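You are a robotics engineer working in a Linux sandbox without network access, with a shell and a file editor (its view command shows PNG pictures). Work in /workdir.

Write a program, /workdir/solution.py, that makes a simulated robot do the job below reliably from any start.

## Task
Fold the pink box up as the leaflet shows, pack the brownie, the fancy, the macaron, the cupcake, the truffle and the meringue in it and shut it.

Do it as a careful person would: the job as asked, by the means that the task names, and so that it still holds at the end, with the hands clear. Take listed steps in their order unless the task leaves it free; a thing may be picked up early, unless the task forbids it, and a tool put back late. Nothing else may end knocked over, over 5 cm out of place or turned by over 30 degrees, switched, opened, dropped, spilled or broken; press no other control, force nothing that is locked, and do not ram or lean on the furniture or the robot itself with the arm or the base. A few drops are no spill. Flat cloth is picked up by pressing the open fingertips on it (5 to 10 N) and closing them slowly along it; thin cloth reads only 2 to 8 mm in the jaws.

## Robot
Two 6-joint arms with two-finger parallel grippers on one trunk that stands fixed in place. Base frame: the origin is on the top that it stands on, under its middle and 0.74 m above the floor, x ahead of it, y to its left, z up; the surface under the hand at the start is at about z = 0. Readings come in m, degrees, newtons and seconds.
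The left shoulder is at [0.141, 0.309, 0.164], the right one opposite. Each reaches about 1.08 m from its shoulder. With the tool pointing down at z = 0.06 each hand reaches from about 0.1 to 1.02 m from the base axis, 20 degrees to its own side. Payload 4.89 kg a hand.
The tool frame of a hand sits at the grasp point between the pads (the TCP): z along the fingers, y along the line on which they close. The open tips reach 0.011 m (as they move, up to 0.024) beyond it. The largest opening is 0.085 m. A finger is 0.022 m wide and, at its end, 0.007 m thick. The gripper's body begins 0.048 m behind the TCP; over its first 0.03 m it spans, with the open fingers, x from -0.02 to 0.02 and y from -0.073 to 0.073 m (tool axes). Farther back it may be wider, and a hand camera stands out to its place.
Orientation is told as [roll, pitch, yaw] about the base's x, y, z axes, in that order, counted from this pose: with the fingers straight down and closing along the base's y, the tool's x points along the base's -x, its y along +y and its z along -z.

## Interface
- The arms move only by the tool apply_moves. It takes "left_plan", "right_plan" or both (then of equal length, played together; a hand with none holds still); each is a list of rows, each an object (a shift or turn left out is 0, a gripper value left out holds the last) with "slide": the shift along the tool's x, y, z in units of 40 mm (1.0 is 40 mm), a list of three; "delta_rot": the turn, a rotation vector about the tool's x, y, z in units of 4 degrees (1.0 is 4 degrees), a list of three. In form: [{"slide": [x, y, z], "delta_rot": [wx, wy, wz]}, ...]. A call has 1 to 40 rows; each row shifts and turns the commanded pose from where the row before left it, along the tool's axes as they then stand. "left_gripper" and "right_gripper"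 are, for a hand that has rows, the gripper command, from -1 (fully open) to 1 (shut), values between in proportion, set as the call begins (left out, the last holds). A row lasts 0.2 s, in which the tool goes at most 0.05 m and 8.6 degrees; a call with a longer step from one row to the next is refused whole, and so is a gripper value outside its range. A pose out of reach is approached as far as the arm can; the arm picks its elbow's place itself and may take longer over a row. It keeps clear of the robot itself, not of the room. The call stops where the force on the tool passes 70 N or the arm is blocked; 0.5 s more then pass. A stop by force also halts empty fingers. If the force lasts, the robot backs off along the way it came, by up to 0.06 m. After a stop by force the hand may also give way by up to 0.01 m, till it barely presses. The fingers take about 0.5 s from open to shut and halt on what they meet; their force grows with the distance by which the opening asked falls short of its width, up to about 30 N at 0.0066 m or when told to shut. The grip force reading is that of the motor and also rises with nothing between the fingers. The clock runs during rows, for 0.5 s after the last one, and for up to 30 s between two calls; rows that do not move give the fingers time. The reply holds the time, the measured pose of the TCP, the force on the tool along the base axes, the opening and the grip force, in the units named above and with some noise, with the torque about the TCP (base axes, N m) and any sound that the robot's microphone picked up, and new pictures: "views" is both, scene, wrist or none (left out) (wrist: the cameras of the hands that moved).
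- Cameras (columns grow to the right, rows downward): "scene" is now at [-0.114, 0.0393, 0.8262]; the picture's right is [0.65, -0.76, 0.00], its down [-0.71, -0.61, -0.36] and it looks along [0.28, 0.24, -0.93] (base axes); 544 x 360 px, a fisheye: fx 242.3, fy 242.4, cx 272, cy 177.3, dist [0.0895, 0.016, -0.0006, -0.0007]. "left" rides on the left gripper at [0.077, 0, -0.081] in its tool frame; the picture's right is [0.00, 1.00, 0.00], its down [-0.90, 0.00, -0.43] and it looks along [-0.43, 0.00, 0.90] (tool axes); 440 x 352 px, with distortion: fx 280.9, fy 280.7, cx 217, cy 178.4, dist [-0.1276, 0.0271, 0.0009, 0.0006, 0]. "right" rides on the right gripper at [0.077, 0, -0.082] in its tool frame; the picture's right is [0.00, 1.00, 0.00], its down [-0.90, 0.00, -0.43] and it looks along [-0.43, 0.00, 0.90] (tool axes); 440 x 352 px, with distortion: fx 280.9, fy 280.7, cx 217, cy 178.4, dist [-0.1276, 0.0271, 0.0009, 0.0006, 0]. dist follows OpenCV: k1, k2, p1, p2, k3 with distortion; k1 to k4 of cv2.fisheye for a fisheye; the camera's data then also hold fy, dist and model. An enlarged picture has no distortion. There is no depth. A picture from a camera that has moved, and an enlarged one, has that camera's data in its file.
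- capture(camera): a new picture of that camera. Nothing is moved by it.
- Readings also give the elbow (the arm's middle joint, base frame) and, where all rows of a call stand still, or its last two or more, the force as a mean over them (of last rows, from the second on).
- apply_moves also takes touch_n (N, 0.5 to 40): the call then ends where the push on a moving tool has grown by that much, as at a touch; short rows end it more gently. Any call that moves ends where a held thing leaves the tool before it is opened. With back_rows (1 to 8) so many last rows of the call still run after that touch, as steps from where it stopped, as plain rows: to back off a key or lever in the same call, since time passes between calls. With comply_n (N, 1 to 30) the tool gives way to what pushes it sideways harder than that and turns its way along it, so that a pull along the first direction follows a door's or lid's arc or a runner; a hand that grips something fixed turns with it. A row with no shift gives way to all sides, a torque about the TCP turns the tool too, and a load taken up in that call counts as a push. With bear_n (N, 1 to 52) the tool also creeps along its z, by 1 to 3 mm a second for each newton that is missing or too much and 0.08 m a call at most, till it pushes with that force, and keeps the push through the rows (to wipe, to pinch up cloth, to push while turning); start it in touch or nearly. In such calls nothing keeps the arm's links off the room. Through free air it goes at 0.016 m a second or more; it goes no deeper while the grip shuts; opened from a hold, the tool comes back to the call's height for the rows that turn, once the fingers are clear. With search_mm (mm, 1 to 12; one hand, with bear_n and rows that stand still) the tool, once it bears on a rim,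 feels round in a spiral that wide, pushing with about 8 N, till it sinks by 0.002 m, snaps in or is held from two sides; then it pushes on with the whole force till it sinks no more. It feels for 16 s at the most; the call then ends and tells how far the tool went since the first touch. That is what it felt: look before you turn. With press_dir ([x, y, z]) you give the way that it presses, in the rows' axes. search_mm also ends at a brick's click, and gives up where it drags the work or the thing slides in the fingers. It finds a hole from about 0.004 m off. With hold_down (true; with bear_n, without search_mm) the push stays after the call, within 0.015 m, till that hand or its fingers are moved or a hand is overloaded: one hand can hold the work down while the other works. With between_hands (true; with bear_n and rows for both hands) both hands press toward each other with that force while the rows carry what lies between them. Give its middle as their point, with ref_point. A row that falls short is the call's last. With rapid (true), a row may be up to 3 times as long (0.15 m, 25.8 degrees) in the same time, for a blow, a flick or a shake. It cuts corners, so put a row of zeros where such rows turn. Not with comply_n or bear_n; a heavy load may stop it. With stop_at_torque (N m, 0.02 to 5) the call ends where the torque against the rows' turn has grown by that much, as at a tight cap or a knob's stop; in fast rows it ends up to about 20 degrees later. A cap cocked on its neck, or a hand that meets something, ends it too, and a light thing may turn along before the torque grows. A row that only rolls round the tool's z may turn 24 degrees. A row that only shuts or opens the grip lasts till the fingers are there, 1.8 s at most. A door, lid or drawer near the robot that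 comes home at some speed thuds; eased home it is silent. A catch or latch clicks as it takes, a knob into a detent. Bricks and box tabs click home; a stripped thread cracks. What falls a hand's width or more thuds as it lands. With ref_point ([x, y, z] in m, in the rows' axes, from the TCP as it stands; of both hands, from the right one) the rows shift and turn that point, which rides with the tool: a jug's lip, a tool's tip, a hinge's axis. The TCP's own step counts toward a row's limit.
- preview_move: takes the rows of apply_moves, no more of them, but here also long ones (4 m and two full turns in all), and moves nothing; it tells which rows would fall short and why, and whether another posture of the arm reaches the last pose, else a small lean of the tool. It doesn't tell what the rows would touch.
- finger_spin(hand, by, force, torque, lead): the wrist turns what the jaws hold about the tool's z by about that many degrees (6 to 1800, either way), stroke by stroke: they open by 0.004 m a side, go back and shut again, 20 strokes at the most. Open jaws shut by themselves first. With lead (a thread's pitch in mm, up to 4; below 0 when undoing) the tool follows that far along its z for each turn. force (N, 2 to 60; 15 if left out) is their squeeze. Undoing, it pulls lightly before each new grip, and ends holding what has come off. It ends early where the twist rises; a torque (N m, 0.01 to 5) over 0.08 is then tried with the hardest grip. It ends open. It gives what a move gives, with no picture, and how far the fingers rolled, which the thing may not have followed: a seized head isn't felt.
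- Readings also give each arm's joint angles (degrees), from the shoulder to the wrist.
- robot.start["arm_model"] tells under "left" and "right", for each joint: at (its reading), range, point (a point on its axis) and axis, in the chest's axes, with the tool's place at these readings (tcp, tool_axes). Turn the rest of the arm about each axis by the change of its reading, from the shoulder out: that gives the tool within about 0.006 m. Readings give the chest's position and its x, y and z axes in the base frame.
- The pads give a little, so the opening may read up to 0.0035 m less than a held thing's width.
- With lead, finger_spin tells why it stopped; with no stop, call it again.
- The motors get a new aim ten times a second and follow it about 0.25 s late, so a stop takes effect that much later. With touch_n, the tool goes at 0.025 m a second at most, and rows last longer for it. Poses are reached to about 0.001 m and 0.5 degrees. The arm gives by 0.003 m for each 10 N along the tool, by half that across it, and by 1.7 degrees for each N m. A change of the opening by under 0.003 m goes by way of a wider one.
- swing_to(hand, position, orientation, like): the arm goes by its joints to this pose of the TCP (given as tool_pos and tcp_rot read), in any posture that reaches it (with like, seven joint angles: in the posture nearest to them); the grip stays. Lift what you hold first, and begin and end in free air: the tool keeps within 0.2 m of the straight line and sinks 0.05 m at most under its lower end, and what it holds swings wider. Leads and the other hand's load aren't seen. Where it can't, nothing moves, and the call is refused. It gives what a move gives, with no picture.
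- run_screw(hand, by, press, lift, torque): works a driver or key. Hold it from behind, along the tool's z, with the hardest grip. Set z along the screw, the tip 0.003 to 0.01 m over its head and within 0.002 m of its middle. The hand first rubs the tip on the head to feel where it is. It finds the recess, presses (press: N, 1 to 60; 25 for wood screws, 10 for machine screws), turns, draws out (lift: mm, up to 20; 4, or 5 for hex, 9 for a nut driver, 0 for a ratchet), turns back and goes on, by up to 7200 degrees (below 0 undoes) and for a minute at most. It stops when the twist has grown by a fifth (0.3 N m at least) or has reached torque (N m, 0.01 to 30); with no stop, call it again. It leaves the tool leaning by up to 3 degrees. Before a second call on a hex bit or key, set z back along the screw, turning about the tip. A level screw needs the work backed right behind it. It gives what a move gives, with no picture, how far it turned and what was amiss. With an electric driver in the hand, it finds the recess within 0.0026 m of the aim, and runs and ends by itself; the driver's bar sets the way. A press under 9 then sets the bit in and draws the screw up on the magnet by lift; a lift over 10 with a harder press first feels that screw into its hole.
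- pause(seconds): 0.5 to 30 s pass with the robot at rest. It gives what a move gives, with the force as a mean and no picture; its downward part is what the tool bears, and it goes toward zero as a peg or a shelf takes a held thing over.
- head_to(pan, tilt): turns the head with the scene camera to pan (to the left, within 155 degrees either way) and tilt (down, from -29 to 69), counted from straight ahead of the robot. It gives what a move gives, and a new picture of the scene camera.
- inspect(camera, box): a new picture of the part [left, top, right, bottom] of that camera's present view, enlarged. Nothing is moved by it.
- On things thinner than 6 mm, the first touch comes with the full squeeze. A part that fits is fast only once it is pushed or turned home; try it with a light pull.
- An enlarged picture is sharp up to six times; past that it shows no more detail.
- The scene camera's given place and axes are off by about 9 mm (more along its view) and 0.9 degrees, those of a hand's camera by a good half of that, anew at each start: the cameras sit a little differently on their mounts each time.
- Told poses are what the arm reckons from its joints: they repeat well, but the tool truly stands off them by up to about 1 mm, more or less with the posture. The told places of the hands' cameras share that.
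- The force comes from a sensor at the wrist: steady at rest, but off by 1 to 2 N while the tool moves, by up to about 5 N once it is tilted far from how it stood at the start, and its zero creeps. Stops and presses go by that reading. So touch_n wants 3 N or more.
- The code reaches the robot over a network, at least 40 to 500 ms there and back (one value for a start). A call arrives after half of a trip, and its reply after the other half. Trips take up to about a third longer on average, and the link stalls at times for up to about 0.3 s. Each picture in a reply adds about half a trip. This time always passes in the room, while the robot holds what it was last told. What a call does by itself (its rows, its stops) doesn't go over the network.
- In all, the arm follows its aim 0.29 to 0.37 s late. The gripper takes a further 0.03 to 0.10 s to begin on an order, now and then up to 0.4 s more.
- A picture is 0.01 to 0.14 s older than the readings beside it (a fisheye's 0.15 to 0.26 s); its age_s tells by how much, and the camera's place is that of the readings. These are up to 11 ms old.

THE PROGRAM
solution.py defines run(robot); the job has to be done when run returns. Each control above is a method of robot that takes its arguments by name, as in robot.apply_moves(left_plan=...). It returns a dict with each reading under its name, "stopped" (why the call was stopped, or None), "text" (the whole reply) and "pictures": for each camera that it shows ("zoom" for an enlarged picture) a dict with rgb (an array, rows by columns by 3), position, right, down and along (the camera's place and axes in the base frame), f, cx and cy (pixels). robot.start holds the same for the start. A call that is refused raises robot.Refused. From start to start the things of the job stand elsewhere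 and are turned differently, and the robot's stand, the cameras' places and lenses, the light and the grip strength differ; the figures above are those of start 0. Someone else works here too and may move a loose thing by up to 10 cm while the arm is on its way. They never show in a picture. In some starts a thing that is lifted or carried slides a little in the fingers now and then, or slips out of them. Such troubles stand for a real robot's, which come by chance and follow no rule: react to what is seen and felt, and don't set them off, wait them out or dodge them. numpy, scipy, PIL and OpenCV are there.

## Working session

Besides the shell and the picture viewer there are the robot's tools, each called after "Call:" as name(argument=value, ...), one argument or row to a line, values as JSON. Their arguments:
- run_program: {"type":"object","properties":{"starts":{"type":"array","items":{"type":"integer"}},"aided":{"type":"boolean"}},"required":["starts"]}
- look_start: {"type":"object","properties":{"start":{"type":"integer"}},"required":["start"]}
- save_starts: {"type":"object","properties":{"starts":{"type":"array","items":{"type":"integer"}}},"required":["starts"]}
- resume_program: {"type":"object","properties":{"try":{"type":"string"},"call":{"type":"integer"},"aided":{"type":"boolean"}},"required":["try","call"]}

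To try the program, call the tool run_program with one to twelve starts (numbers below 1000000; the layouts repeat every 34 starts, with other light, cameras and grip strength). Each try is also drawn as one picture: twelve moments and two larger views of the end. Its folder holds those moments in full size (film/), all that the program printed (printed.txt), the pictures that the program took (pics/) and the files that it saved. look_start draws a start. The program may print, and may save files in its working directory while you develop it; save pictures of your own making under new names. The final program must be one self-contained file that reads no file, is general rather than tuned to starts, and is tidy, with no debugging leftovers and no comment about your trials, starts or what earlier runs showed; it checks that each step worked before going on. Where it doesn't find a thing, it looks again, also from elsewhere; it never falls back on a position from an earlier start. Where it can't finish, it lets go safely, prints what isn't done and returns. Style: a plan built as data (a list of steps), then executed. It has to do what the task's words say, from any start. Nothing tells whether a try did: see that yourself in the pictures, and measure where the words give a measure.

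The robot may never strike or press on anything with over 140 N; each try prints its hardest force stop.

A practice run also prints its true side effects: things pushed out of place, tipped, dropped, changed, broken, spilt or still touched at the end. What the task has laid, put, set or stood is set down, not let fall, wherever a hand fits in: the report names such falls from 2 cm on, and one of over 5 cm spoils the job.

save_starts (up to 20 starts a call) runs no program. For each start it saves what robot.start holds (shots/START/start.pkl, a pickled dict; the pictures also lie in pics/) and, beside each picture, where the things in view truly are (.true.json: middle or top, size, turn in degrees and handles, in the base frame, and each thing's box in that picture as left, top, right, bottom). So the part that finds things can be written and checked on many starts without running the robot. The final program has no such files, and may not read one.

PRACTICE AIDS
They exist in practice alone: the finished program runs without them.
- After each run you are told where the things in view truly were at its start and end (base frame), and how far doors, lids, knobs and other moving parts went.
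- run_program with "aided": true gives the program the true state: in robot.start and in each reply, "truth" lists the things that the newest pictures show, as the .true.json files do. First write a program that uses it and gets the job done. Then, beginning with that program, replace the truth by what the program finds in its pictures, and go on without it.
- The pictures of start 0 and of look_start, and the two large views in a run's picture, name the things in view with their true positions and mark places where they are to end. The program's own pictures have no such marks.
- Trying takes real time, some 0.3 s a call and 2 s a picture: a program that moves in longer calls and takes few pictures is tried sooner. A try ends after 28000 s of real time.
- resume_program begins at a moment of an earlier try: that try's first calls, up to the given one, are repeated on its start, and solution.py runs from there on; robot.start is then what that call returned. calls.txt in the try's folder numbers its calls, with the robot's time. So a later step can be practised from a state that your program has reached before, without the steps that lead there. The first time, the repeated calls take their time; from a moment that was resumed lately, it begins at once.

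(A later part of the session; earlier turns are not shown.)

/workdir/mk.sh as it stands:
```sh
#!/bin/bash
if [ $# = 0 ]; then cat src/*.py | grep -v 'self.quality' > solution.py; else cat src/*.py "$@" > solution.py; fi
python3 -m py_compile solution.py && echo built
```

Call:
run_program(
  starts=[114,115,116,117,118,120,121,123,124,125,110,112],
  aided=true,
)

```text
start 114: the program ran to its end; ended at 966 s after 762 calls; force stops 0; side effects: none; picture: runs/083_start114/film.png
truly, at the start (base frame, m): pink box middle [0.053, -0.201, 0.001], turned 143.0 degrees; brownie middle [0.491, 0.07, 0.011], turned -133.0 degrees; pink box inside top [0.052, -0.202, 0.002], turned 143.0 degrees; fancy middle [0.054, 0.222, 0.012], turned -143.0 degrees; macaron middle [0.271, 0.167, 0.012], turned 96.0 degrees; cupcake middle [0.486, 0.461, 0.018], turned 132.0 degrees; truffle middle [0.375, 0.184, 0.013], turned 108.0 degrees; meringue middle [0.36, 0.376, 0.016], turned -93.0 degrees; leaflet middle [0.383, -0.267, 0.133], turned -96.0 degrees; pink box left front ear middle [0.218, -0.193, 0.001], turned to -0.0 degrees (shut 90.0, open 0.0)
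truly, at the end (base frame, m): pink box middle [0.109, -0.196, 0.001], turned 90.0 degrees; plug middle [0.2, 0.39, 0.014], turned -168.0 degrees; pink box left back ear middle [0.032, -0.269, 0.027], turned to 89.5 degrees (shut 90.0, open 0.0); pink box back wall middle [0.029, -0.196, 0.027], turned to 87.7 degrees (shut 90.0, open 0.0); pink box right back ear middle [0.032, -0.123, 0.027], turned to 89.5 degrees (shut 90.0, open 0.0); pink box lid middle [0.104, -0.196, 0.053], turned to 92.0 degrees (shut 90.0, open 0.0); pink box left lid wing middle [0.108, -0.292, 0.033], turned to 93.3 degrees (shut 90.0, open 0.0)
truly, parts that move: pink box left front ear turns from 90 (shut) to 0 (open) degrees: -0 at the start, -76.8 to 158.5 on the way, 90.1 at the end; pink box right lid wing turns from 90 (shut) to 0 (open) degrees: 0 at the start, 0 to 163 on the way, 94.4 at the end; pink box right back ear turns from 90 (shut) to 0 (open) degrees: 0 at the start, -78.6 to 158.8 on the way, 89.5 at the end; pink box lid turns from 90 (shut) to 0 (open) degrees: 0 at the start, 0 to 92 on the way, 92 at the end; pink box lid flap turns from 90 (shut) to 0 (open) degrees: 0 at the start, 0 to 108.7 on the way, 87.8 at the end; pink box back wall turns from 90 (shut) to 0 (open) degrees: -0 at the start, -2.3 to 90.5 on the way, 87.7 at the end; pink box right side turns from 90 (shut) to 0 (open) degrees: 0 at the start, 0 to 163.1 on the way, 90 at the end; pink box left lid wing turns from 90 (shut) to 0 (open) degrees: 0 at the start, 0 to 161.5 on the way, 93.3 at the end
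 #1 around [-15.8  -1.2  -0.2] 23 19 20 26 22 23
 #2 around [-0.5  1.7 -0.5] 2 3 1 3 2 3
  !! ['stopped in row 16 (left hand): the held thing left the tool; the comma']
433 L16 o21.8 g3.1 F[1,0,0] B[ 108. -182. -36.] t0 iw=58 fw=90 wt=101 rfe=91 lfe=91 rs=90 ls=90 rbe=92
 #76 fancy z56 [ 8.3  7.2 -0.3] q0.70
 #94 holds cupcake True q0.96 slip8 z15 o36.6 g1.0
The box is folded, packed and shut.
S 22.2 |br 1.0 .8 |fa 1.4 1.5 |ma 1.3 1.5 |cu .7 1.3 1.4 |tr 1.0 .8 |me .0 1.0 1.6 .1

start 115: the program ran to its end; ended at 1086 s after 790 calls; force stops 0; side effects: none; picture: runs/083_start115/film.png
truly, at the start (base frame, m): pink box middle [0.126, -0.188, 0.001], turned 175.0 degrees; brownie middle [0.107, 0.155, 0.011], turned 66.0 degrees; pink box inside top [0.126, -0.189, 0.002], turned 175.0 degrees; fancy middle [0.317, 0.209, 0.012], turned 62.0 degrees; macaron middle [0.28, -0.005, 0.012], turned 11.0 degrees; cupcake middle [0.541, 0.238, 0.018], turned -91.0 degrees; truffle middle [0.434, 0.228, 0.013], turned -178.0 degrees; meringue middle [0.221, 0.064, 0.016], turned 4.0 degrees; leaflet middle [0.471, -0.105, 0.133], turned -89.0 degrees; pink box left front ear middle [0.262, -0.094, 0.001], turned to -0.0 degrees (shut 90.0, open 0.0); pink box left side middle [0.252, -0.2, 0.001], turned to 0.0 degrees (shut 90.0, open 0.0); plug middle [0.25, 0.34, 0.014], turned -168.0 degrees; pink box left back ear middle [0.242, -0.305, 0.001], turned to 0.0 degrees (shut 90.0, open 0.0)
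truly, at the end (base frame, m): plug middle [0.25, 0.34, 0.014], turned -168.0 degrees; pink box back wall middle [0.029, -0.196, 0.027], turned to 87.7 degrees (shut 90.0, open 0.0); pink box right back ear middle [0.031, -0.123, 0.026], turned to 89.5 degrees (shut 90.0, open 0.0); pink box lid middle [0.104, -0.195, 0.053], turned to 92.2 degrees (shut 90.0, open 0.0); pink box left lid wing middle [0.108, -0.292, 0.033], turned to 92.4 degrees (shut 90.0, open 0.0)
truly, parts that move: pink box left front ear turns from 90 (shut) to 0 (open) degrees: -0 at the start, -75.2 to 158.4 on the way, 90.3 at the end; pink box left side turns from 90 (shut) to 0 (open) degrees: 0 at the start, 0 to 162.5 on the way, 90.2 at the end; pink box left back ear turns from 90 (shut) to 0 (open) degrees: 0 at the start, -76.5 to 158.4 on the way, 89.5 at the end; pink box right back ear turns from 90 (shut) to 0 (open) degrees: 0 at the start, -80.4 to 158.7 on the way, 89.5 at the end; pink box right side turns from 90 (shut) to 0 (open) degrees: 0 at the start, 0 to 163.6 on the way, 90.7 at the end; pink box right lid wing turns from 90 (shut) to 0 (open) degrees: 0 at the start, 0 to 161.6 on the way, 93.7 at the end; pink box right front ear turns from 90 (shut) to 0 (open) degrees: -0 at the start, -78.4 to 157.4 on the way, 89.6 at the end; pink box wall top turns from 90 (shut) to 0 (open) degrees: -0 at the start, -0.6 to 101.6 on the way, 90.5 at the end
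 #1 around [-2.4  6.9  0.1] 9 11 10 14 12 9
 #2 around [ 0.8  0.5 -0.4] 1 2 1 4 2 1
 #48 488s [ 0.8 -0.  -0.4] q0.95 fw43/0
The box is folded, packed and shut.
S 28.1 |ma 2.3 2.2 .0 |br 1.8 1.9 |fa 1.3 1.5 |ma 1.0 1.1 |cu .5 1.6 1.1 |tr .2 .6 1.3 1.3 |me .0 1.6 1.3 .0

start 116: the program ran to its end; ended at 968 s after 782 calls; force stops 0; side effects: none; picture: runs/083_start116/film.png
truly, at the start (base frame, m): pink box middle [0.166, -0.167, 0.001], turned -154.0 degrees; pink box inside top [0.167, -0.168, 0.002], turned -154.0 degrees; fancy middle [0.173, 0.207, 0.012], turned 169.0 degrees; macaron middle [0.282, 0.255, 0.012], turned 49.0 degrees; cupcake middle [0.504, 0.483, 0.018], turned 63.0 degrees; truffle middle [0.499, 0.313, 0.013], turned -87.0 degrees; meringue middle [0.416, 0.355, 0.016], turned 91.0 degrees; leaflet middle [0.467, -0.015, 0.133], turned -78.0 degrees; plug middle [0.25, 0.44, 0.014], turned -168.0 degrees; pink box left front ear middle [0.234, -0.016, 0.001], turned to -0.0 degrees (shut 90.0, open 0.0); pink box left side middle [0.281, -0.111, 0.001], turned to 0.0 degrees (shut 90.0, open 0.0); pink box left back ear middle [0.326, -0.206, 0.001], turned to 0.0 degrees (shut 90.0, open 0.0)
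truly, at the end (base frame, m): plug middle [0.25, 0.44, 0.014], turned -168.0 degrees; pink box left back ear middle [0.032, -0.269, 0.027], turned to 89.5 degrees (shut 90.0, open 0.0); pink box back wall middle [0.029, -0.196, 0.027], turned to 87.7 degrees (shut 90.0, open 0.0); pink box right back ear middle [0.032, -0.123, 0.026], turned to 89.5 degrees (shut 90.0, open 0.0); leaflet middle [0.467, -0.015, 0.133], turned -78.0 degrees; pink box lid middle [0.104, -0.195, 0.053], turned to 92.3 degrees (shut 90.0, open 0.0); pink box left lid wing middle [0.108, -0.292, 0.033], turned to 93.2 degrees (shut 90.0, open 0.0)
truly, parts that move: pink box left front ear turns from 90 (shut) to 0 (open) degrees: -0 at the start, -75.8 to 158.4 on the way, 90.3 at the end; pink box left side turns from 90 (shut) to 0 (open) degrees: 0 at the start, 0 to 162.7 on the way, 89.5 at the end; pink box left back ear turns from 90 (shut) to 0 (open) degrees: 0 at the start, -77.3 to 158.4 on the way, 89.5 at the end; pink box right front ear turns from 90 (shut) to 0 (open) degrees: -0 at the start, -78.6 to 157.7 on the way, 89.6 at the end; pink box right side turns from 90 (shut) to 0 (open) degrees: 0 at the start, 0 to 163.7 on the way, 90.7 at the end; pink box wall top turns from 90 (shut) to 0 (open) degrees: -0 at the start, -0.6 to 100.7 on the way, 89.8 at the end; pink box inner wall turns from 90 (shut) to 0 (open) degrees: -0 at the start, -0 to 96.4 on the way, 89.4 at the end; pink box front wall turns from 90 (shut) to 0 (open) degrees: -0 at the start, -2.2 to 90.5 on the way, 89.5 at the end
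 #1 around [17.  10.3  0.5] 12 13 11 12 13 12
 #2 around [ 0.5 -0.3 -0.1] 2 1 1 3 2 2
 #44 408s [ 0.7  0.1 -0.2] q0.94 fw44/0
The box is folded, packed and shut.
S 21.9 |br 1.6 1.4 |br 1.3 .8 |fa 1.0 .4 |ma 1.2 1.1 |cu .8 .5 |tr 1.0 1.1 |me .4 .9 .4 .0

start 117: the program ran to its end; ended at 992 s after 780 calls; force stops 1, the hardest at 70 N; side effects: none; picture: runs/083_start117/film.png
truly, at the start (base frame, m): pink box middle [0.071, -0.24, 0.001], turned 153.0 degrees; brownie middle [0.475, 0.238, 0.011], turned -169.0 degrees; pink box inside top [0.07, -0.241, 0.002], turned 153.0 degrees; fancy middle [0.262, 0.043, 0.012], turned -6.0 degrees; macaron middle [0.503, 0.089, 0.012], turned -130.0 degrees; cupcake middle [0.393, 0.085, 0.018], turned -173.0 degrees; truffle middle [0.489, 0.313, 0.013], turned -67.0 degrees; meringue middle [0.38, 0.281, 0.016], turned 59.0 degrees; leaflet middle [0.479, -0.192, 0.133], turned -86.0 degrees; pink box left front ear middle [0.232, -0.202, 0.001], turned to -0.0 degrees (shut 90.0, open 0.0); plug middle [0.25, 0.34, 0.014], turned -168.0 degrees; pink box inner wall middle [0.144, -0.096, 0.001], turned to -0.0 degrees (shut 90.0, open 0.0); pink box left side middle [0.184, -0.298, 0.001], turned to 0.0 degrees (shut 90.0, open 0.0); pink box wall top middle [0.132, -0.121, 0.001], turned to -0.0 degrees (shut 90.0, open 0.0); pink box front wall middle [0.119, -0.146, 0.001], turned to -0.0 degrees (shut 90.0, open 0.0)
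truly, at the end (base frame, m): plug middle [0.25, 0.34, 0.014], turned -168.0 degrees; pink box left back ear middle [0.033, -0.269, 0.027], turned to 89.5 degrees (shut 90.0, open 0.0); pink box back wall middle [0.029, -0.196, 0.027], turned to 87.7 degrees (shut 90.0, open 0.0); pink box right back ear middle [0.031, -0.123, 0.027], turned to 89.5 degrees (shut 90.0, open 0.0); pink box lid middle [0.104, -0.195, 0.053], turned to 92.6 degrees (shut 90.0, open 0.0); pink box left lid wing middle [0.109, -0.292, 0.032], turned to 91.9 degrees (shut 90.0, open 0.0)
truly, parts that move: pink box left front ear turns from 90 (shut) to 0 (open) degrees: -0 at the start, -77.4 to 158.6 on the way, 90.3 at the end; pink box inner wall turns from 90 (shut) to 0 (open) degrees: -0 at the start, -0 to 104 on the way, 89.7 at the end; pink box left side turns from 90 (shut) to 0 (open) degrees: 0 at the start, 0 to 163.3 on the way, 90.2 at the end; pink box wall top turns from 90 (shut) to 0 (open) degrees: -0 at the start, -0.5 to 101.8 on the way, 89.5 at the end; pink box front wall turns from 90 (shut) to 0 (open) degrees: -0 at the start, -1.8 to 90.5 on the way, 89.5 at the end; pink box right back ear turns from 90 (shut) to 0 (open) degrees: 0 at the start, -80.9 to 159.9 on the way, 89.5 at the end; pink box right lid wing turns from 90 (shut) to 0 (open) degrees: 0 at the start, 0 to 161.8 on the way, 93.9 at the end; pink box right side turns from 90 (shut) to 0 (open) degrees: 0 at the start, 0 to 163.8 on the way, 90 at the end
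 #1 around [-23.1  15.4   0.8] 41 35 43 38 42 39
 #2 around [0.1 0.2 0.2] 3 1 2 2 3 3
  !! ['stops so far: 1, the hardest at 70 N', 'stopped in row 1 (left hand): the force on the tool passed its limit a']
348 R2 o2.0 g25.3 F[0,0,0] B[ 49. -187. -64.] t0 rbe=-21 lfe=92 rfe=91 rs=90
Could not fold the right back ear: a move was cut short: stopped in row 1 (left hand): the force on the tool passed its limit at 70 N (the readings are from after the stop); the commanded pose is now the measured one.
 #38 around [ 0.1  1.2 -0.2] 3 1 2 2 3 3
 #39 364s [ 0.7 -0.1  0.2] q0.96 ls89/89 lfe93/92 lbe91/92 rs90/90 rfe93/91 rbe-35/-34
 #40 364s [ 0.8 -0.1  0.2] q0.96 rbe-34/-34
  !! ['stops so far: 1, the hardest at 70 N', 'stopped in row 16 (left hand): the held thing left the tool; the comma']
464 L16 o21.2 g2.0 F[0,0,-1] B[ 107. -183. -35.] t1 iw=56 wt=102 fw=90 lfe=91 rfe=90 ls=90 lbe=91
The box is folded, packed and shut.
S 25.6 |br .8 1.2 |fa 1.4 1.6 |ma 2.4 2.5 |cu .7 1.1 1.3 |tr .9 .9 |me .1 1.0 1.1 .1

start 118: the program ran to its end; ended at 905 s after 772 calls; force stops 0; side effects: none; picture: runs/083_start118/film.png
truly, at the start (base frame, m): pink box middle [0.115, -0.203, 0.001], turned -179.0 degrees; brownie middle [0.006, 0.131, 0.011], turned -55.0 degrees; pink box inside top [0.115, -0.204, 0.002], turned -179.0 degrees; fancy middle [0.291, 0.13, 0.012], turned -135.0 degrees; macaron middle [0.092, 0.115, 0.012], turned -159.0 degrees; cupcake middle [0.411, 0.205, 0.018], turned -35.0 degrees; truffle middle [0.35, 0.31, 0.013], turned 168.0 degrees; meringue middle [0.369, 0.395, 0.016], turned 109.0 degrees; leaflet middle [0.49, -0.153, 0.133], turned -97.0 degrees; pink box left front ear middle [0.239, -0.094, 0.001], turned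 to -0.0 degrees (shut 90.0, open 0.0); plug middle [0.25, 0.34, 0.014], turned -168.0 degrees; pink box left side middle [0.242, -0.2, 0.001], turned to 0.0 degrees (shut 90.0, open 0.0)
truly, at the end (base frame, m): plug middle [0.25, 0.34, 0.014], turned -168.0 degrees; pink box back wall middle [0.03, -0.195, 0.027], turned to 87.7 degrees (shut 90.0, open 0.0); pink box right back ear middle [0.033, -0.121, 0.027], turned to 89.5 degrees (shut 90.0, open 0.0); pink box lid middle [0.105, -0.195, 0.052], turned to 93.0 degrees (shut 90.0, open 0.0); pink box left lid wing middle [0.108, -0.291, 0.032], turned to 92.2 degrees (shut 90.0, open 0.0)
truly, parts that move: pink box left front ear turns from 90 (shut) to 0 (open) degrees: -0 at the start, -77.3 to 158.2 on the way, 90.2 at the end; pink box left side turns from 90 (shut) to 0 (open) degrees: 0 at the start, 0 to 163.3 on the way, 90 at the end; pink box right side turns from 90 (shut) to 0 (open) degrees: 0 at the start, 0 to 163.5 on the way, 90 at the end; pink box right front ear turns from 90 (shut) to 0 (open) degrees: -0 at the start, -78.2 to 157.7 on the way, 89.6 at the end; pink box right back ear turns from 90 (shut) to 0 (open) degrees: 0 at the start, -80.2 to 158.1 on the way, 89.5 at the end; pink box right lid wing turns from 90 (shut) to 0 (open) degrees: 0 at the start, 0 to 162.6 on the way, 94.1 at the end; pink box wall top turns from 90 (shut) to 0 (open) degrees: -0 at the start, -0.4 to 101.9 on the way, 88.7 at the end; pink box inner wall turns from 90 (shut) to 0 (open) degrees: -0 at the start, -0 to 106.5 on the way, 90.5 at the end
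 #1 around [-6.8 -3.9 -0.4] 1 6 4 9 7 8
 #2 around [0.3 0.4 0.4] 3 1 1 1 2 2
 #95 truffle z57 [ 1.  -0.1  0. ] q0.54
The box is folded, packed and shut.
S 30.8 .0 |br 1.9 1.8 |fa 2.7 2.5 |ma 1.6 1.4 |cu 1.4 .9 |tr 1.0 .8 |me .0 .0 .6 .1 1.9 1.7 .1

start 120: the program ran to its end; ended at 1229 s after 784 calls; force stops 0; side effects: none; picture: runs/083_start120/film.png
truly, at the start (base frame, m): pink box middle [0.092, -0.182, 0.001], turned -172.0 degrees; brownie middle [0.228, 0.225, 0.011], turned 176.0 degrees; pink box inside top [0.093, -0.183, 0.002], turned -172.0 degrees; fancy middle [0.067, 0.112, 0.012], turned 93.0 degrees; macaron middle [0.28, 0.151, 0.012], turned -132.0 degrees; cupcake middle [0.401, 0.09, 0.018], turned -172.0 degrees; truffle middle [0.423, 0.311, 0.013], turned 19.0 degrees; meringue middle [0.359, 0.429, 0.016], turned -18.0 degrees; leaflet middle [0.446, -0.232, 0.133], turned -83.0 degrees; pink box left front ear middle [0.203, -0.059, 0.001], turned to -0.0 degrees (shut 90.0, open 0.0); pink box left side middle [0.218, -0.164, 0.001], turned to 0.0 degrees (shut 90.0, open 0.0); pink box left back ear middle [0.233, -0.268, 0.001], turned to 0.0 degrees (shut 90.0, open 0.0); pink box wall top middle [0.073, -0.049, 0.001], turned to -0.0 degrees (shut 90.0, open 0.0); pink box inner wall middle [0.07, -0.021, 0.001], turned to -0.0 degrees (shut 90.0, open 0.0); pink box front wall middle [0.077, -0.077, 0.001], turned to -0.0 degrees (shut 90.0, open 0.0)
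truly, at the end (base frame, m): pink box middle [0.108, -0.194, 0.001], turned 90.0 degrees; plug middle [0.25, 0.34, 0.014], turned -168.0 degrees; pink box left back ear middle [0.031, -0.267, 0.027], turned to 90.8 degrees (shut 90.0, open 0.0); pink box back wall middle [0.027, -0.194, 0.027], turned to 87.8 degrees (shut 90.0, open 0.0); pink box right back ear middle [0.031, -0.121, 0.027], turned to 90.8 degrees (shut 90.0, open 0.0); pink box lid middle [0.102, -0.194, 0.053], turned to 92.6 degrees (shut 90.0, open 0.0); pink box left lid wing middle [0.106, -0.29, 0.032], turned to 94.4 degrees (shut 90.0, open 0.0)
truly, parts that move: pink box left front ear turns from 90 (shut) to 0 (open) degrees: -0 at the start, -78.5 to 158.6 on the way, 90.1 at the end; pink box left side turns from 90 (shut) to 0 (open) degrees: 0 at the start, 0 to 163.7 on the way, 90.1 at the end; pink box left back ear turns from 90 (shut) to 0 (open) degrees: 0 at the start, -80.5 to 158 on the way, 90.8 at the end; pink box wall top turns from 90 (shut) to 0 (open) degrees: -0 at the start, -0.7 to 101.4 on the way, 89 at the end; pink box inner wall turns from 90 (shut) to 0 (open) degrees: -0 at the start, -0 to 104.3 on the way, 90.2 at the end; pink box front wall turns from 90 (shut) to 0 (open) degrees: -0 at the start, -2.4 to 90.5 on the way, 89.5 at the end; pink box right side turns from 90 (shut) to 0 (open) degrees: 0 at the start, 0 to 163.9 on the way, 90.4 at the end; pink box right back ear turns from 90 (shut) to 0 (open) degrees: 0 at the start, -81.4 to 158.4 on the way, 90.8 at the end
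 #1 around [ 6.  -9.2 -0.5] 13 9 13 18 18 18
 #2 around [0.7 0.2 0.1] 2 3 0 3 2 nan
 #42 496s [ 0.3 -0.4 -0.1] q0.95 fw43/0
 #95 truffle z57 [nan nan nan] q0.23
The box is folded, packed and shut.
S 20.2 |br 1.2 .7 |fa 1.4 1.7 |ma 2.8 2.6 |cu 1.0 1.2 |tr .4 .4 1.3 1.3 |me .0 .0 .0 .1 .0 1.7 1.6 .1

start 121: the program ran to its end; ended at 977 s after 789 calls; force stops 0; side effects: none; picture: runs/083_start121/film.png
truly, at the start (base frame, m): pink box middle [0.073, -0.235, 0.001], turned -154.0 degrees; brownie middle [0.272, 0.103, 0.011], turned -54.0 degrees; pink box inside top [0.073, -0.236, 0.002], turned -154.0 degrees; fancy middle [0.051, 0.225, 0.012], turned -180.0 degrees; macaron middle [0.099, 0.142, 0.012], turned -76.0 degrees; cupcake middle [0.214, 0.18, 0.018], turned 18.0 degrees; truffle middle [0.497, 0.503, 0.013], turned 118.0 degrees; meringue middle [0.413, 0.346, 0.016], turned 14.0 degrees; leaflet middle [0.426, -0.245, 0.133], turned -84.0 degrees
truly, at the end (base frame, m): plug middle [0.2, 0.39, 0.014], turned -168.0 degrees; pink box back wall middle [0.027, -0.197, 0.027], turned to 87.7 degrees (shut 90.0, open 0.0); pink box right back ear middle [0.03, -0.124, 0.027], turned to 89.5 degrees (shut 90.0, open 0.0); pink box lid middle [0.102, -0.197, 0.054], turned to 91.9 degrees (shut 90.0, open 0.0); pink box left lid wing middle [0.106, -0.293, 0.033], turned to 92.5 degrees (shut 90.0, open 0.0)
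truly, parts that move: pink box right front ear turns from 90 (shut) to 0 (open) degrees: -0 at the start, -76.6 to 157.7 on the way, 89.6 at the end; pink box right side turns from 90 (shut) to 0 (open) degrees: 0 at the start, 0 to 162.9 on the way, 90 at the end; pink box wall top turns from 90 (shut) to 0 (open) degrees: -0 at the start, -0.5 to 102 on the way, 89.4 at the end; pink box front wall turns from 90 (shut) to 0 (open) degrees: -0 at the start, -2.5 to 90.5 on the way, 89.5 at the end; pink box inner wall turns from 90 (shut) to 0 (open) degrees: -0 at the start, -0 to 103.8 on the way, 89.9 at the end; pink box right back ear turns from 90 (shut) to 0 (open) degrees: 0 at the start, -78.1 to 158.4 on the way, 89.5 at the end; pink box left front ear turns from 90 (shut) to 0 (open) degrees: -0 at the start, -76.2 to 158.7 on the way, 90.2 at the end; pink box left side turns from 90 (shut) to 0 (open) degrees: 0 at the start, 0 to 162.8 on the way, 90.4 at the end
 #1 around [11.8  7.7  0. ] 16 16 15 14 17 17
 #2 around [-2.3  2.   0.3] 2 4 3 3 2 3
 #44 400s [-1.1  1.9 -0.3] q0.95 fw44/0
The box is folded, packed and shut.
S 17.1 |br 1.0 .6 |fa 1.1 1.2 |ma 1.9 2.3 |cu .7 1.1 1.1 |tr .6 .5 1.6 1.5 |me .1 .0 .1 .0 1.0 .8 .1

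start 123: the program ran to its end; ended at 1060 s after 808 calls; force stops 0; side effects: none; picture: runs/083_start123/film.png
truly, at the start (base frame, m): pink box middle [-0.002, -0.228, 0.001], turned -174.0 degrees; brownie middle [0.45, 0.124, 0.011], turned 27.0 degrees; pink box inside top [-0.002, -0.229, 0.002], turned -174.0 degrees; fancy middle [0.04, 0.242, 0.012], turned 103.0 degrees; macaron middle [0.142, 0.049, 0.012], turned -10.0 degrees; cupcake middle [0.356, 0.277, 0.018], turned -115.0 degrees; truffle middle [0.342, 0.37, 0.013], turned -51.0 degrees; meringue middle [0.416, 0.349, 0.016], turned -134.0 degrees; leaflet middle [0.463, -0.289, 0.133], turned -80.0 degrees; pink box left front ear middle [0.113, -0.109, 0.001], turned to -0.0 degrees (shut 90.0, open 0.0)
truly, at the end (base frame, m): pink box middle [0.111, -0.195, 0.001], turned 90.0 degrees; plug middle [0.2, 0.34, 0.014], turned -168.0 degrees; pink box left back ear middle [0.034, -0.268, 0.027], turned to 89.5 degrees (shut 90.0, open 0.0); pink box back wall middle [0.031, -0.195, 0.027], turned to 87.7 degrees (shut 90.0, open 0.0); pink box right back ear middle [0.034, -0.122, 0.027], turned to 89.5 degrees (shut 90.0, open 0.0); pink box lid middle [0.106, -0.195, 0.053], turned to 92.3 degrees (shut 90.0, open 0.0); pink box left lid wing middle [0.109, -0.291, 0.033], turned to 92.9 degrees (shut 90.0, open 0.0)
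truly, parts that move: pink box left front ear turns from 90 (shut) to 0 (open) degrees: -0 at the start, -76.3 to 158.2 on the way, 90.8 at the end; pink box right side turns from 90 (shut) to 0 (open) degrees: 0 at the start, 0 to 163.4 on the way, 90.2 at the end; pink box right back ear turns from 90 (shut) to 0 (open) degrees: 0 at the start, -79.7 to 158.3 on the way, 89.5 at the end; pink box right front ear turns from 90 (shut) to 0 (open) degrees: -0 at the start, -77.9 to 157.9 on the way, 89.6 at the end; pink box right lid wing turns from 90 (shut) to 0 (open) degrees: 0 at the start, 0 to 163.3 on the way, 95 at the end; pink box back wall turns from 90 (shut) to 0 (open) degrees: -0 at the start, -0.5 to 90.5 on the way, 87.7 at the end; pink box front wall turns from 90 (shut) to 0 (open) degrees: -0 at the start, -1.9 to 90.5 on the way, 89.5 at the end; pink box wall top turns from 90 (shut) to 0 (open) degrees: -0 at the start, -0.7 to 102 on the way, 88.5 at the end
 #1 around [ 5.9 17.1  0.1] 32 29 22 33 37 39
 #2 around [-0.5  0.3  0.2] 3 2 1 2 3 4
The box is folded, packed and shut.
S 17.8 |ma .8 .7 .1 |br 1.1 1.3 |fa 1.4 .9 |ma 1.9 1.5 |cu .3 .8 .9 |tr .8 .9 |me .0 .1 .0 .0 .1 1.3 .9 .1

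start 124: the program ran to its end; ended at 1005 s after 773 calls; force stops 0; side effects: none; picture: runs/083_start124/film.png
truly, at the start (base frame, m): pink box middle [0.169, -0.246, 0.001], turned 169.0 degrees; brownie middle [0.429, 0.138, 0.011], turned 128.0 degrees; pink box inside top [0.169, -0.248, 0.002], turned 169.0 degrees; fancy middle [0.238, 0.053, 0.012], turned -110.0 degrees; macaron middle [0.266, 0.125, 0.012], turned 164.0 degrees; cupcake middle [0.322, 0.02, 0.018], turned -16.0 degrees; truffle middle [0.462, 0.258, 0.013], turned -1.0 degrees; meringue middle [0.278, 0.218, 0.016], turned -57.0 degrees; leaflet middle [0.457, -0.342, 0.133], turned -88.0 degrees; pink box left front ear middle [0.314, -0.165, 0.001], turned to -0.0 degrees (shut 90.0, open 0.0); plug middle [0.25, 0.34, 0.014], turned -168.0 degrees; pink box left side middle [0.294, -0.27, 0.001], turned to 0.0 degrees (shut 90.0, open 0.0)
truly, at the end (base frame, m): plug middle [0.25, 0.34, 0.014], turned -168.0 degrees; pink box back wall middle [0.028, -0.197, 0.027], turned to 87.7 degrees (shut 90.0, open 0.0); pink box right back ear middle [0.031, -0.123, 0.027], turned to 89.5 degrees (shut 90.0, open 0.0); pink box lid middle [0.103, -0.196, 0.052], turned to 92.9 degrees (shut 90.0, open 0.0); pink box left lid wing middle [0.107, -0.293, 0.032], turned to 92.8 degrees (shut 90.0, open 0.0)
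truly, parts that move: pink box left front ear turns from 90 (shut) to 0 (open) degrees: -0 at the start, -75 to 157.7 on the way, 90.1 at the end; pink box left side turns from 90 (shut) to 0 (open) degrees: 0 at the start, 0 to 162.4 on the way, 90.2 at the end; pink box right side turns from 90 (shut) to 0 (open) degrees: 0 at the start, 0 to 163.2 on the way, 90.2 at the end; pink box right lid wing turns from 90 (shut) to 0 (open) degrees: 0 at the start, 0 to 161.4 on the way, 93.5 at the end; pink box right back ear turns from 90 (shut) to 0 (open) degrees: 0 at the start, -79.1 to 158.2 on the way, 89.5 at the end; pink box wall top turns from 90 (shut) to 0 (open) degrees: -0 at the start, -0.6 to 102 on the way, 88.6 at the end; pink box front wall turns from 90 (shut) to 0 (open) degrees: -0 at the start, -1.7 to 90.5 on the way, 89.5 at the end; pink box inner wall turns from 90 (shut) to 0 (open) degrees: -0 at the start, -0 to 106.5 on the way, 90.6 at the end
 #1 around [-10.8  -4.5   0.2] 14 10 13 12 17 13
 #2 around [0.4 1.5 0.2] 2 2 1 2 2 2
 #42 419s [ 0.5  1.  -0.4] q0.96 fw43/0
 #67 brownie z52 [nan nan nan] q0.34
The box is folded, packed and shut.
S 33.1 |br 1.5 2.1 |fa 2.1 2.1 |ma .0 .1 .1 .8 .5 |cu 1.7 1.4 |tr .5 .4 1.9 1.5 |me .0 1.5 1.7 .1

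start 125: the program ran to its end; ended at 1000 s after 813 calls; force stops 0; side effects: none; picture: runs/083_start125/film.png
truly, at the start (base frame, m): pink box middle [0.052, -0.246, 0.001], turned -171.0 degrees; brownie middle [0.205, 0.153, 0.011], turned -51.0 degrees; pink box inside top [0.052, -0.247, 0.002], turned -171.0 degrees; fancy middle [0.022, 0.091, 0.012], turned -20.0 degrees; macaron middle [0.274, -0.084, 0.012], turned -129.0 degrees; cupcake middle [0.455, 0.114, 0.018], turned -35.0 degrees; truffle middle [0.223, 0.239, 0.013], turned 149.0 degrees; meringue middle [0.429, 0.324, 0.016], turned 45.0 degrees; leaflet middle [0.477, -0.302, 0.133], turned -83.0 degrees; plug middle [0.25, 0.34, 0.014], turned -168.0 degrees
truly, at the end (base frame, m): plug middle [0.25, 0.34, 0.014], turned -168.0 degrees; pink box left back ear middle [0.032, -0.268, 0.027], turned to 89.5 degrees (shut 90.0, open 0.0); pink box back wall middle [0.029, -0.195, 0.027], turned to 87.7 degrees (shut 90.0, open 0.0); pink box right back ear middle [0.032, -0.122, 0.027], turned to 89.5 degrees (shut 90.0, open 0.0); pink box lid middle [0.104, -0.195, 0.053], turned to 92.1 degrees (shut 90.0, open 0.0); pink box left lid wing middle [0.108, -0.292, 0.033], turned to 90.4 degrees (shut 90.0, open 0.0)
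truly, parts that move: pink box right side turns from 90 (shut) to 0 (open) degrees: 0 at the start, 0 to 162.4 on the way, 90.3 at the end; pink box right front ear turns from 90 (shut) to 0 (open) degrees: -0 at the start, -75.1 to 157.8 on the way, 89.6 at the end; pink box right back ear turns from 90 (shut) to 0 (open) degrees: 0 at the start, -76.3 to 158.5 on the way, 89.5 at the end; pink box right lid wing turns from 90 (shut) to 0 (open) degrees: 0 at the start, 0 to 158.5 on the way, 91.8 at the end; pink box front wall turns from 90 (shut) to 0 (open) degrees: -0 at the start, -1.3 to 90.5 on the way, 89.5 at the end; pink box wall top turns from 90 (shut) to 0 (open) degrees: -0 at the start, -0.5 to 102 on the way, 88.3 at the end; pink box inner wall turns from 90 (shut) to 0 (open) degrees: -0 at the start, -0 to 98.4 on the way, 90.9 at the end; pink box back wall turns from 90 (shut) to 0 (open) degrees: -0 at the start, -0.5 to 90.5 on the way, 87.7 at the end
 #1 around [12.4  1.5  0.6] 11 11 11 11 10 10
 #2 around [-0.8  0.3  0.2] 2 2 1 2 1 1
 #25 239s [-1.  -0.5 -0.2] q0.90 rfe0/-40
 #50 444s [-0.2 -0.8  0.2] q0.95 fw43/0
The box is folded, packed and shut.
S 33.8 |ma 3.0 2.7 .0 |br 1.7 1.5 |fa 1.4 1.4 |ma 2.6 2.6 |cu 1.6 1.6 |tr .7 .7 1.9 1.5 |me .1 .0 .1 .1 .1 1.5 1.8 .0

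start 110: the program ran to its end; ended at 976 s after 750 calls; force stops 0; side effects: none; picture: runs/083_start110/film.png
truly, at the start (base frame, m): pink box middle [0.054, -0.177, 0.001], turned 173.0 degrees; brownie middle [0.112, 0.189, 0.011], turned 94.0 degrees; pink box inside top [0.054, -0.178, 0.002], turned 173.0 degrees; fancy middle [0.416, 0.036, 0.012], turned 150.0 degrees; macaron middle [0.286, 0.035, 0.012], turned -124.0 degrees; cupcake middle [0.571, 0.273, 0.018], turned 173.0 degrees; truffle middle [0.48, 0.365, 0.013], turned 57.0 degrees; meringue middle [0.393, 0.193, 0.016], turned -8.0 degrees; leaflet middle [0.446, -0.24, 0.133], turned -79.0 degrees; plug middle [0.25, 0.34, 0.014], turned -168.0 degrees; pink box left front ear middle [0.192, -0.086, 0.001], turned to -0.0 degrees (shut 90.0, open 0.0); pink box left side middle [0.18, -0.192, 0.001], turned to 0.0 degrees (shut 90.0, open 0.0)
truly, at the end (base frame, m): pink box middle [0.109, -0.195, 0.001], turned 90.0 degrees; plug middle [0.25, 0.34, 0.014], turned -168.0 degrees; pink box back wall middle [0.029, -0.195, 0.027], turned to 87.7 degrees (shut 90.0, open 0.0); pink box right back ear middle [0.032, -0.122, 0.027], turned to 89.5 degrees (shut 90.0, open 0.0); pink box lid middle [0.104, -0.195, 0.053], turned to 92.1 degrees (shut 90.0, open 0.0); pink box left lid wing middle [0.108, -0.292, 0.033], turned to 92.1 degrees (shut 90.0, open 0.0)
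truly, parts that move: pink box left front ear turns from 90 (shut) to 0 (open) degrees: -0 at the start, -77.1 to 158.3 on the way, 90.1 at the end; pink box left side turns from 90 (shut) to 0 (open) degrees: 0 at the start, 0 to 163.2 on the way, 90.2 at the end; pink box right back ear turns from 90 (shut) to 0 (open) degrees: 0 at the start, -78.2 to 157.9 on the way, 89.5 at the end; pink box right lid wing turns from 90 (shut) to 0 (open) degrees: 0 at the start, 0 to 163.1 on the way, 94.6 at the end; pink box right side turns from 90 (shut) to 0 (open) degrees: 0 at the start, 0 to 163 on the way, 90.2 at the end; pink box right front ear turns from 90 (shut) to 0 (open) degrees: -0 at the start, -76.7 to 157.8 on the way, 89.6 at the end; pink box back wall turns from 90 (shut) to 0 (open) degrees: -0 at the start, -0.4 to 90.5 on the way, 87.7 at the end; pink box lid turns from 90 (shut) to 0 (open) degrees: 0 at the start, -0.1 to 92.1 on the way, 92.1 at the end
 #1 around [-0.5  5.1 -0.2] 3 1 1 3 3 2
 #2 around [1.  0.6 0.1] 2 2 1 2 2 2
The box is folded, packed and shut.
S 33.6 |br 2.1 1.8 |fa 2.5 2.2 |ma .3 2.1 1.9 |cu 1.0 .8 |tr .3 1.9 1.6 |me .8 .6 .0

start 112: the program ran to its end; ended at 921 s after 771 calls; force stops 0; side effects: none; picture: runs/083_start112/film.png
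truly, at the start (base frame, m): pink box middle [0.072, -0.18, 0.001], turned -170.0 degrees; brownie middle [0.48, 0.008, 0.011], turned -73.0 degrees; pink box inside top [0.072, -0.181, 0.002], turned -170.0 degrees; fancy middle [0.344, 0.028, 0.012], turned -136.0 degrees; macaron middle [0.202, 0.08, 0.012], turned 119.0 degrees; cupcake middle [0.196, 0.172, 0.018], turned 35.0 degrees; truffle middle [0.478, 0.221, 0.013], turned -1.0 degrees; meringue middle [0.408, 0.251, 0.016], turned -32.0 degrees; leaflet middle [0.421, -0.3, 0.133], turned -90.0 degrees; plug middle [0.25, 0.34, 0.014], turned -168.0 degrees; pink box left side middle [0.197, -0.158, 0.001], turned to 0.0 degrees (shut 90.0, open 0.0)
truly, at the end (base frame, m): pink box middle [0.108, -0.195, 0.001], turned 90.0 degrees; plug middle [0.25, 0.34, 0.014], turned -168.0 degrees; pink box back wall middle [0.027, -0.194, 0.027], turned to 87.7 degrees (shut 90.0, open 0.0); pink box right back ear middle [0.03, -0.121, 0.027], turned to 89.5 degrees (shut 90.0, open 0.0); pink box lid middle [0.102, -0.195, 0.053], turned to 92.5 degrees (shut 90.0, open 0.0); pink box left lid wing middle [0.106, -0.291, 0.032], turned to 92.4 degrees (shut 90.0, open 0.0)
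truly, parts that move: pink box left side turns from 90 (shut) to 0 (open) degrees: 0 at the start, 0 to 163.1 on the way, 90 at the end; pink box right side turns from 90 (shut) to 0 (open) degrees: 0 at the start, 0 to 163.7 on the way, 90.2 at the end; pink box right back ear turns from 90 (shut) to 0 (open) degrees: 0 at the start, -80.7 to 158.3 on the way, 89.5 at the end; pink box right front ear turns from 90 (shut) to 0 (open) degrees: -0 at the start, -78.7 to 157.7 on the way, 89.6 at the end; pink box right lid wing turns from 90 (shut) to 0 (open) degrees: 0 at the start, 0 to 163.6 on the way, 94.8 at the end; pink box left front ear turns from 90 (shut) to 0 (open) degrees: -0 at the start, -76.9 to 158.2 on the way, 90.1 at the end; pink box inner wall turns from 90 (shut) to 0 (open) degrees: -0 at the start, -0 to 107.1 on the way, 89.4 at the end; pink box wall top turns from 90 (shut) to 0 (open) degrees: -0 at the start, -0.6 to 101.9 on the way, 89.8 at the end
 #1 around [21.2 15.4 -0. ] 39 34 31 33 43 42
 #2 around [ 0.   0.2 -0.1] 1 1 1 0 1 1
The box is folded, packed and shut.
S 34.4 |br 2.1 1.7 |fa 3.0 2.4 |ma .0 1.1 1.0 |cu .9 .7 |tr .2 1.8 1.7 |me 1.2 .5 .1
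```

```bash
cd /workdir; cp -r src tmp/src083; ./mk.sh; grep -n "truth\|quality\|pickle\|open(" solution.py
```

```text
built
```

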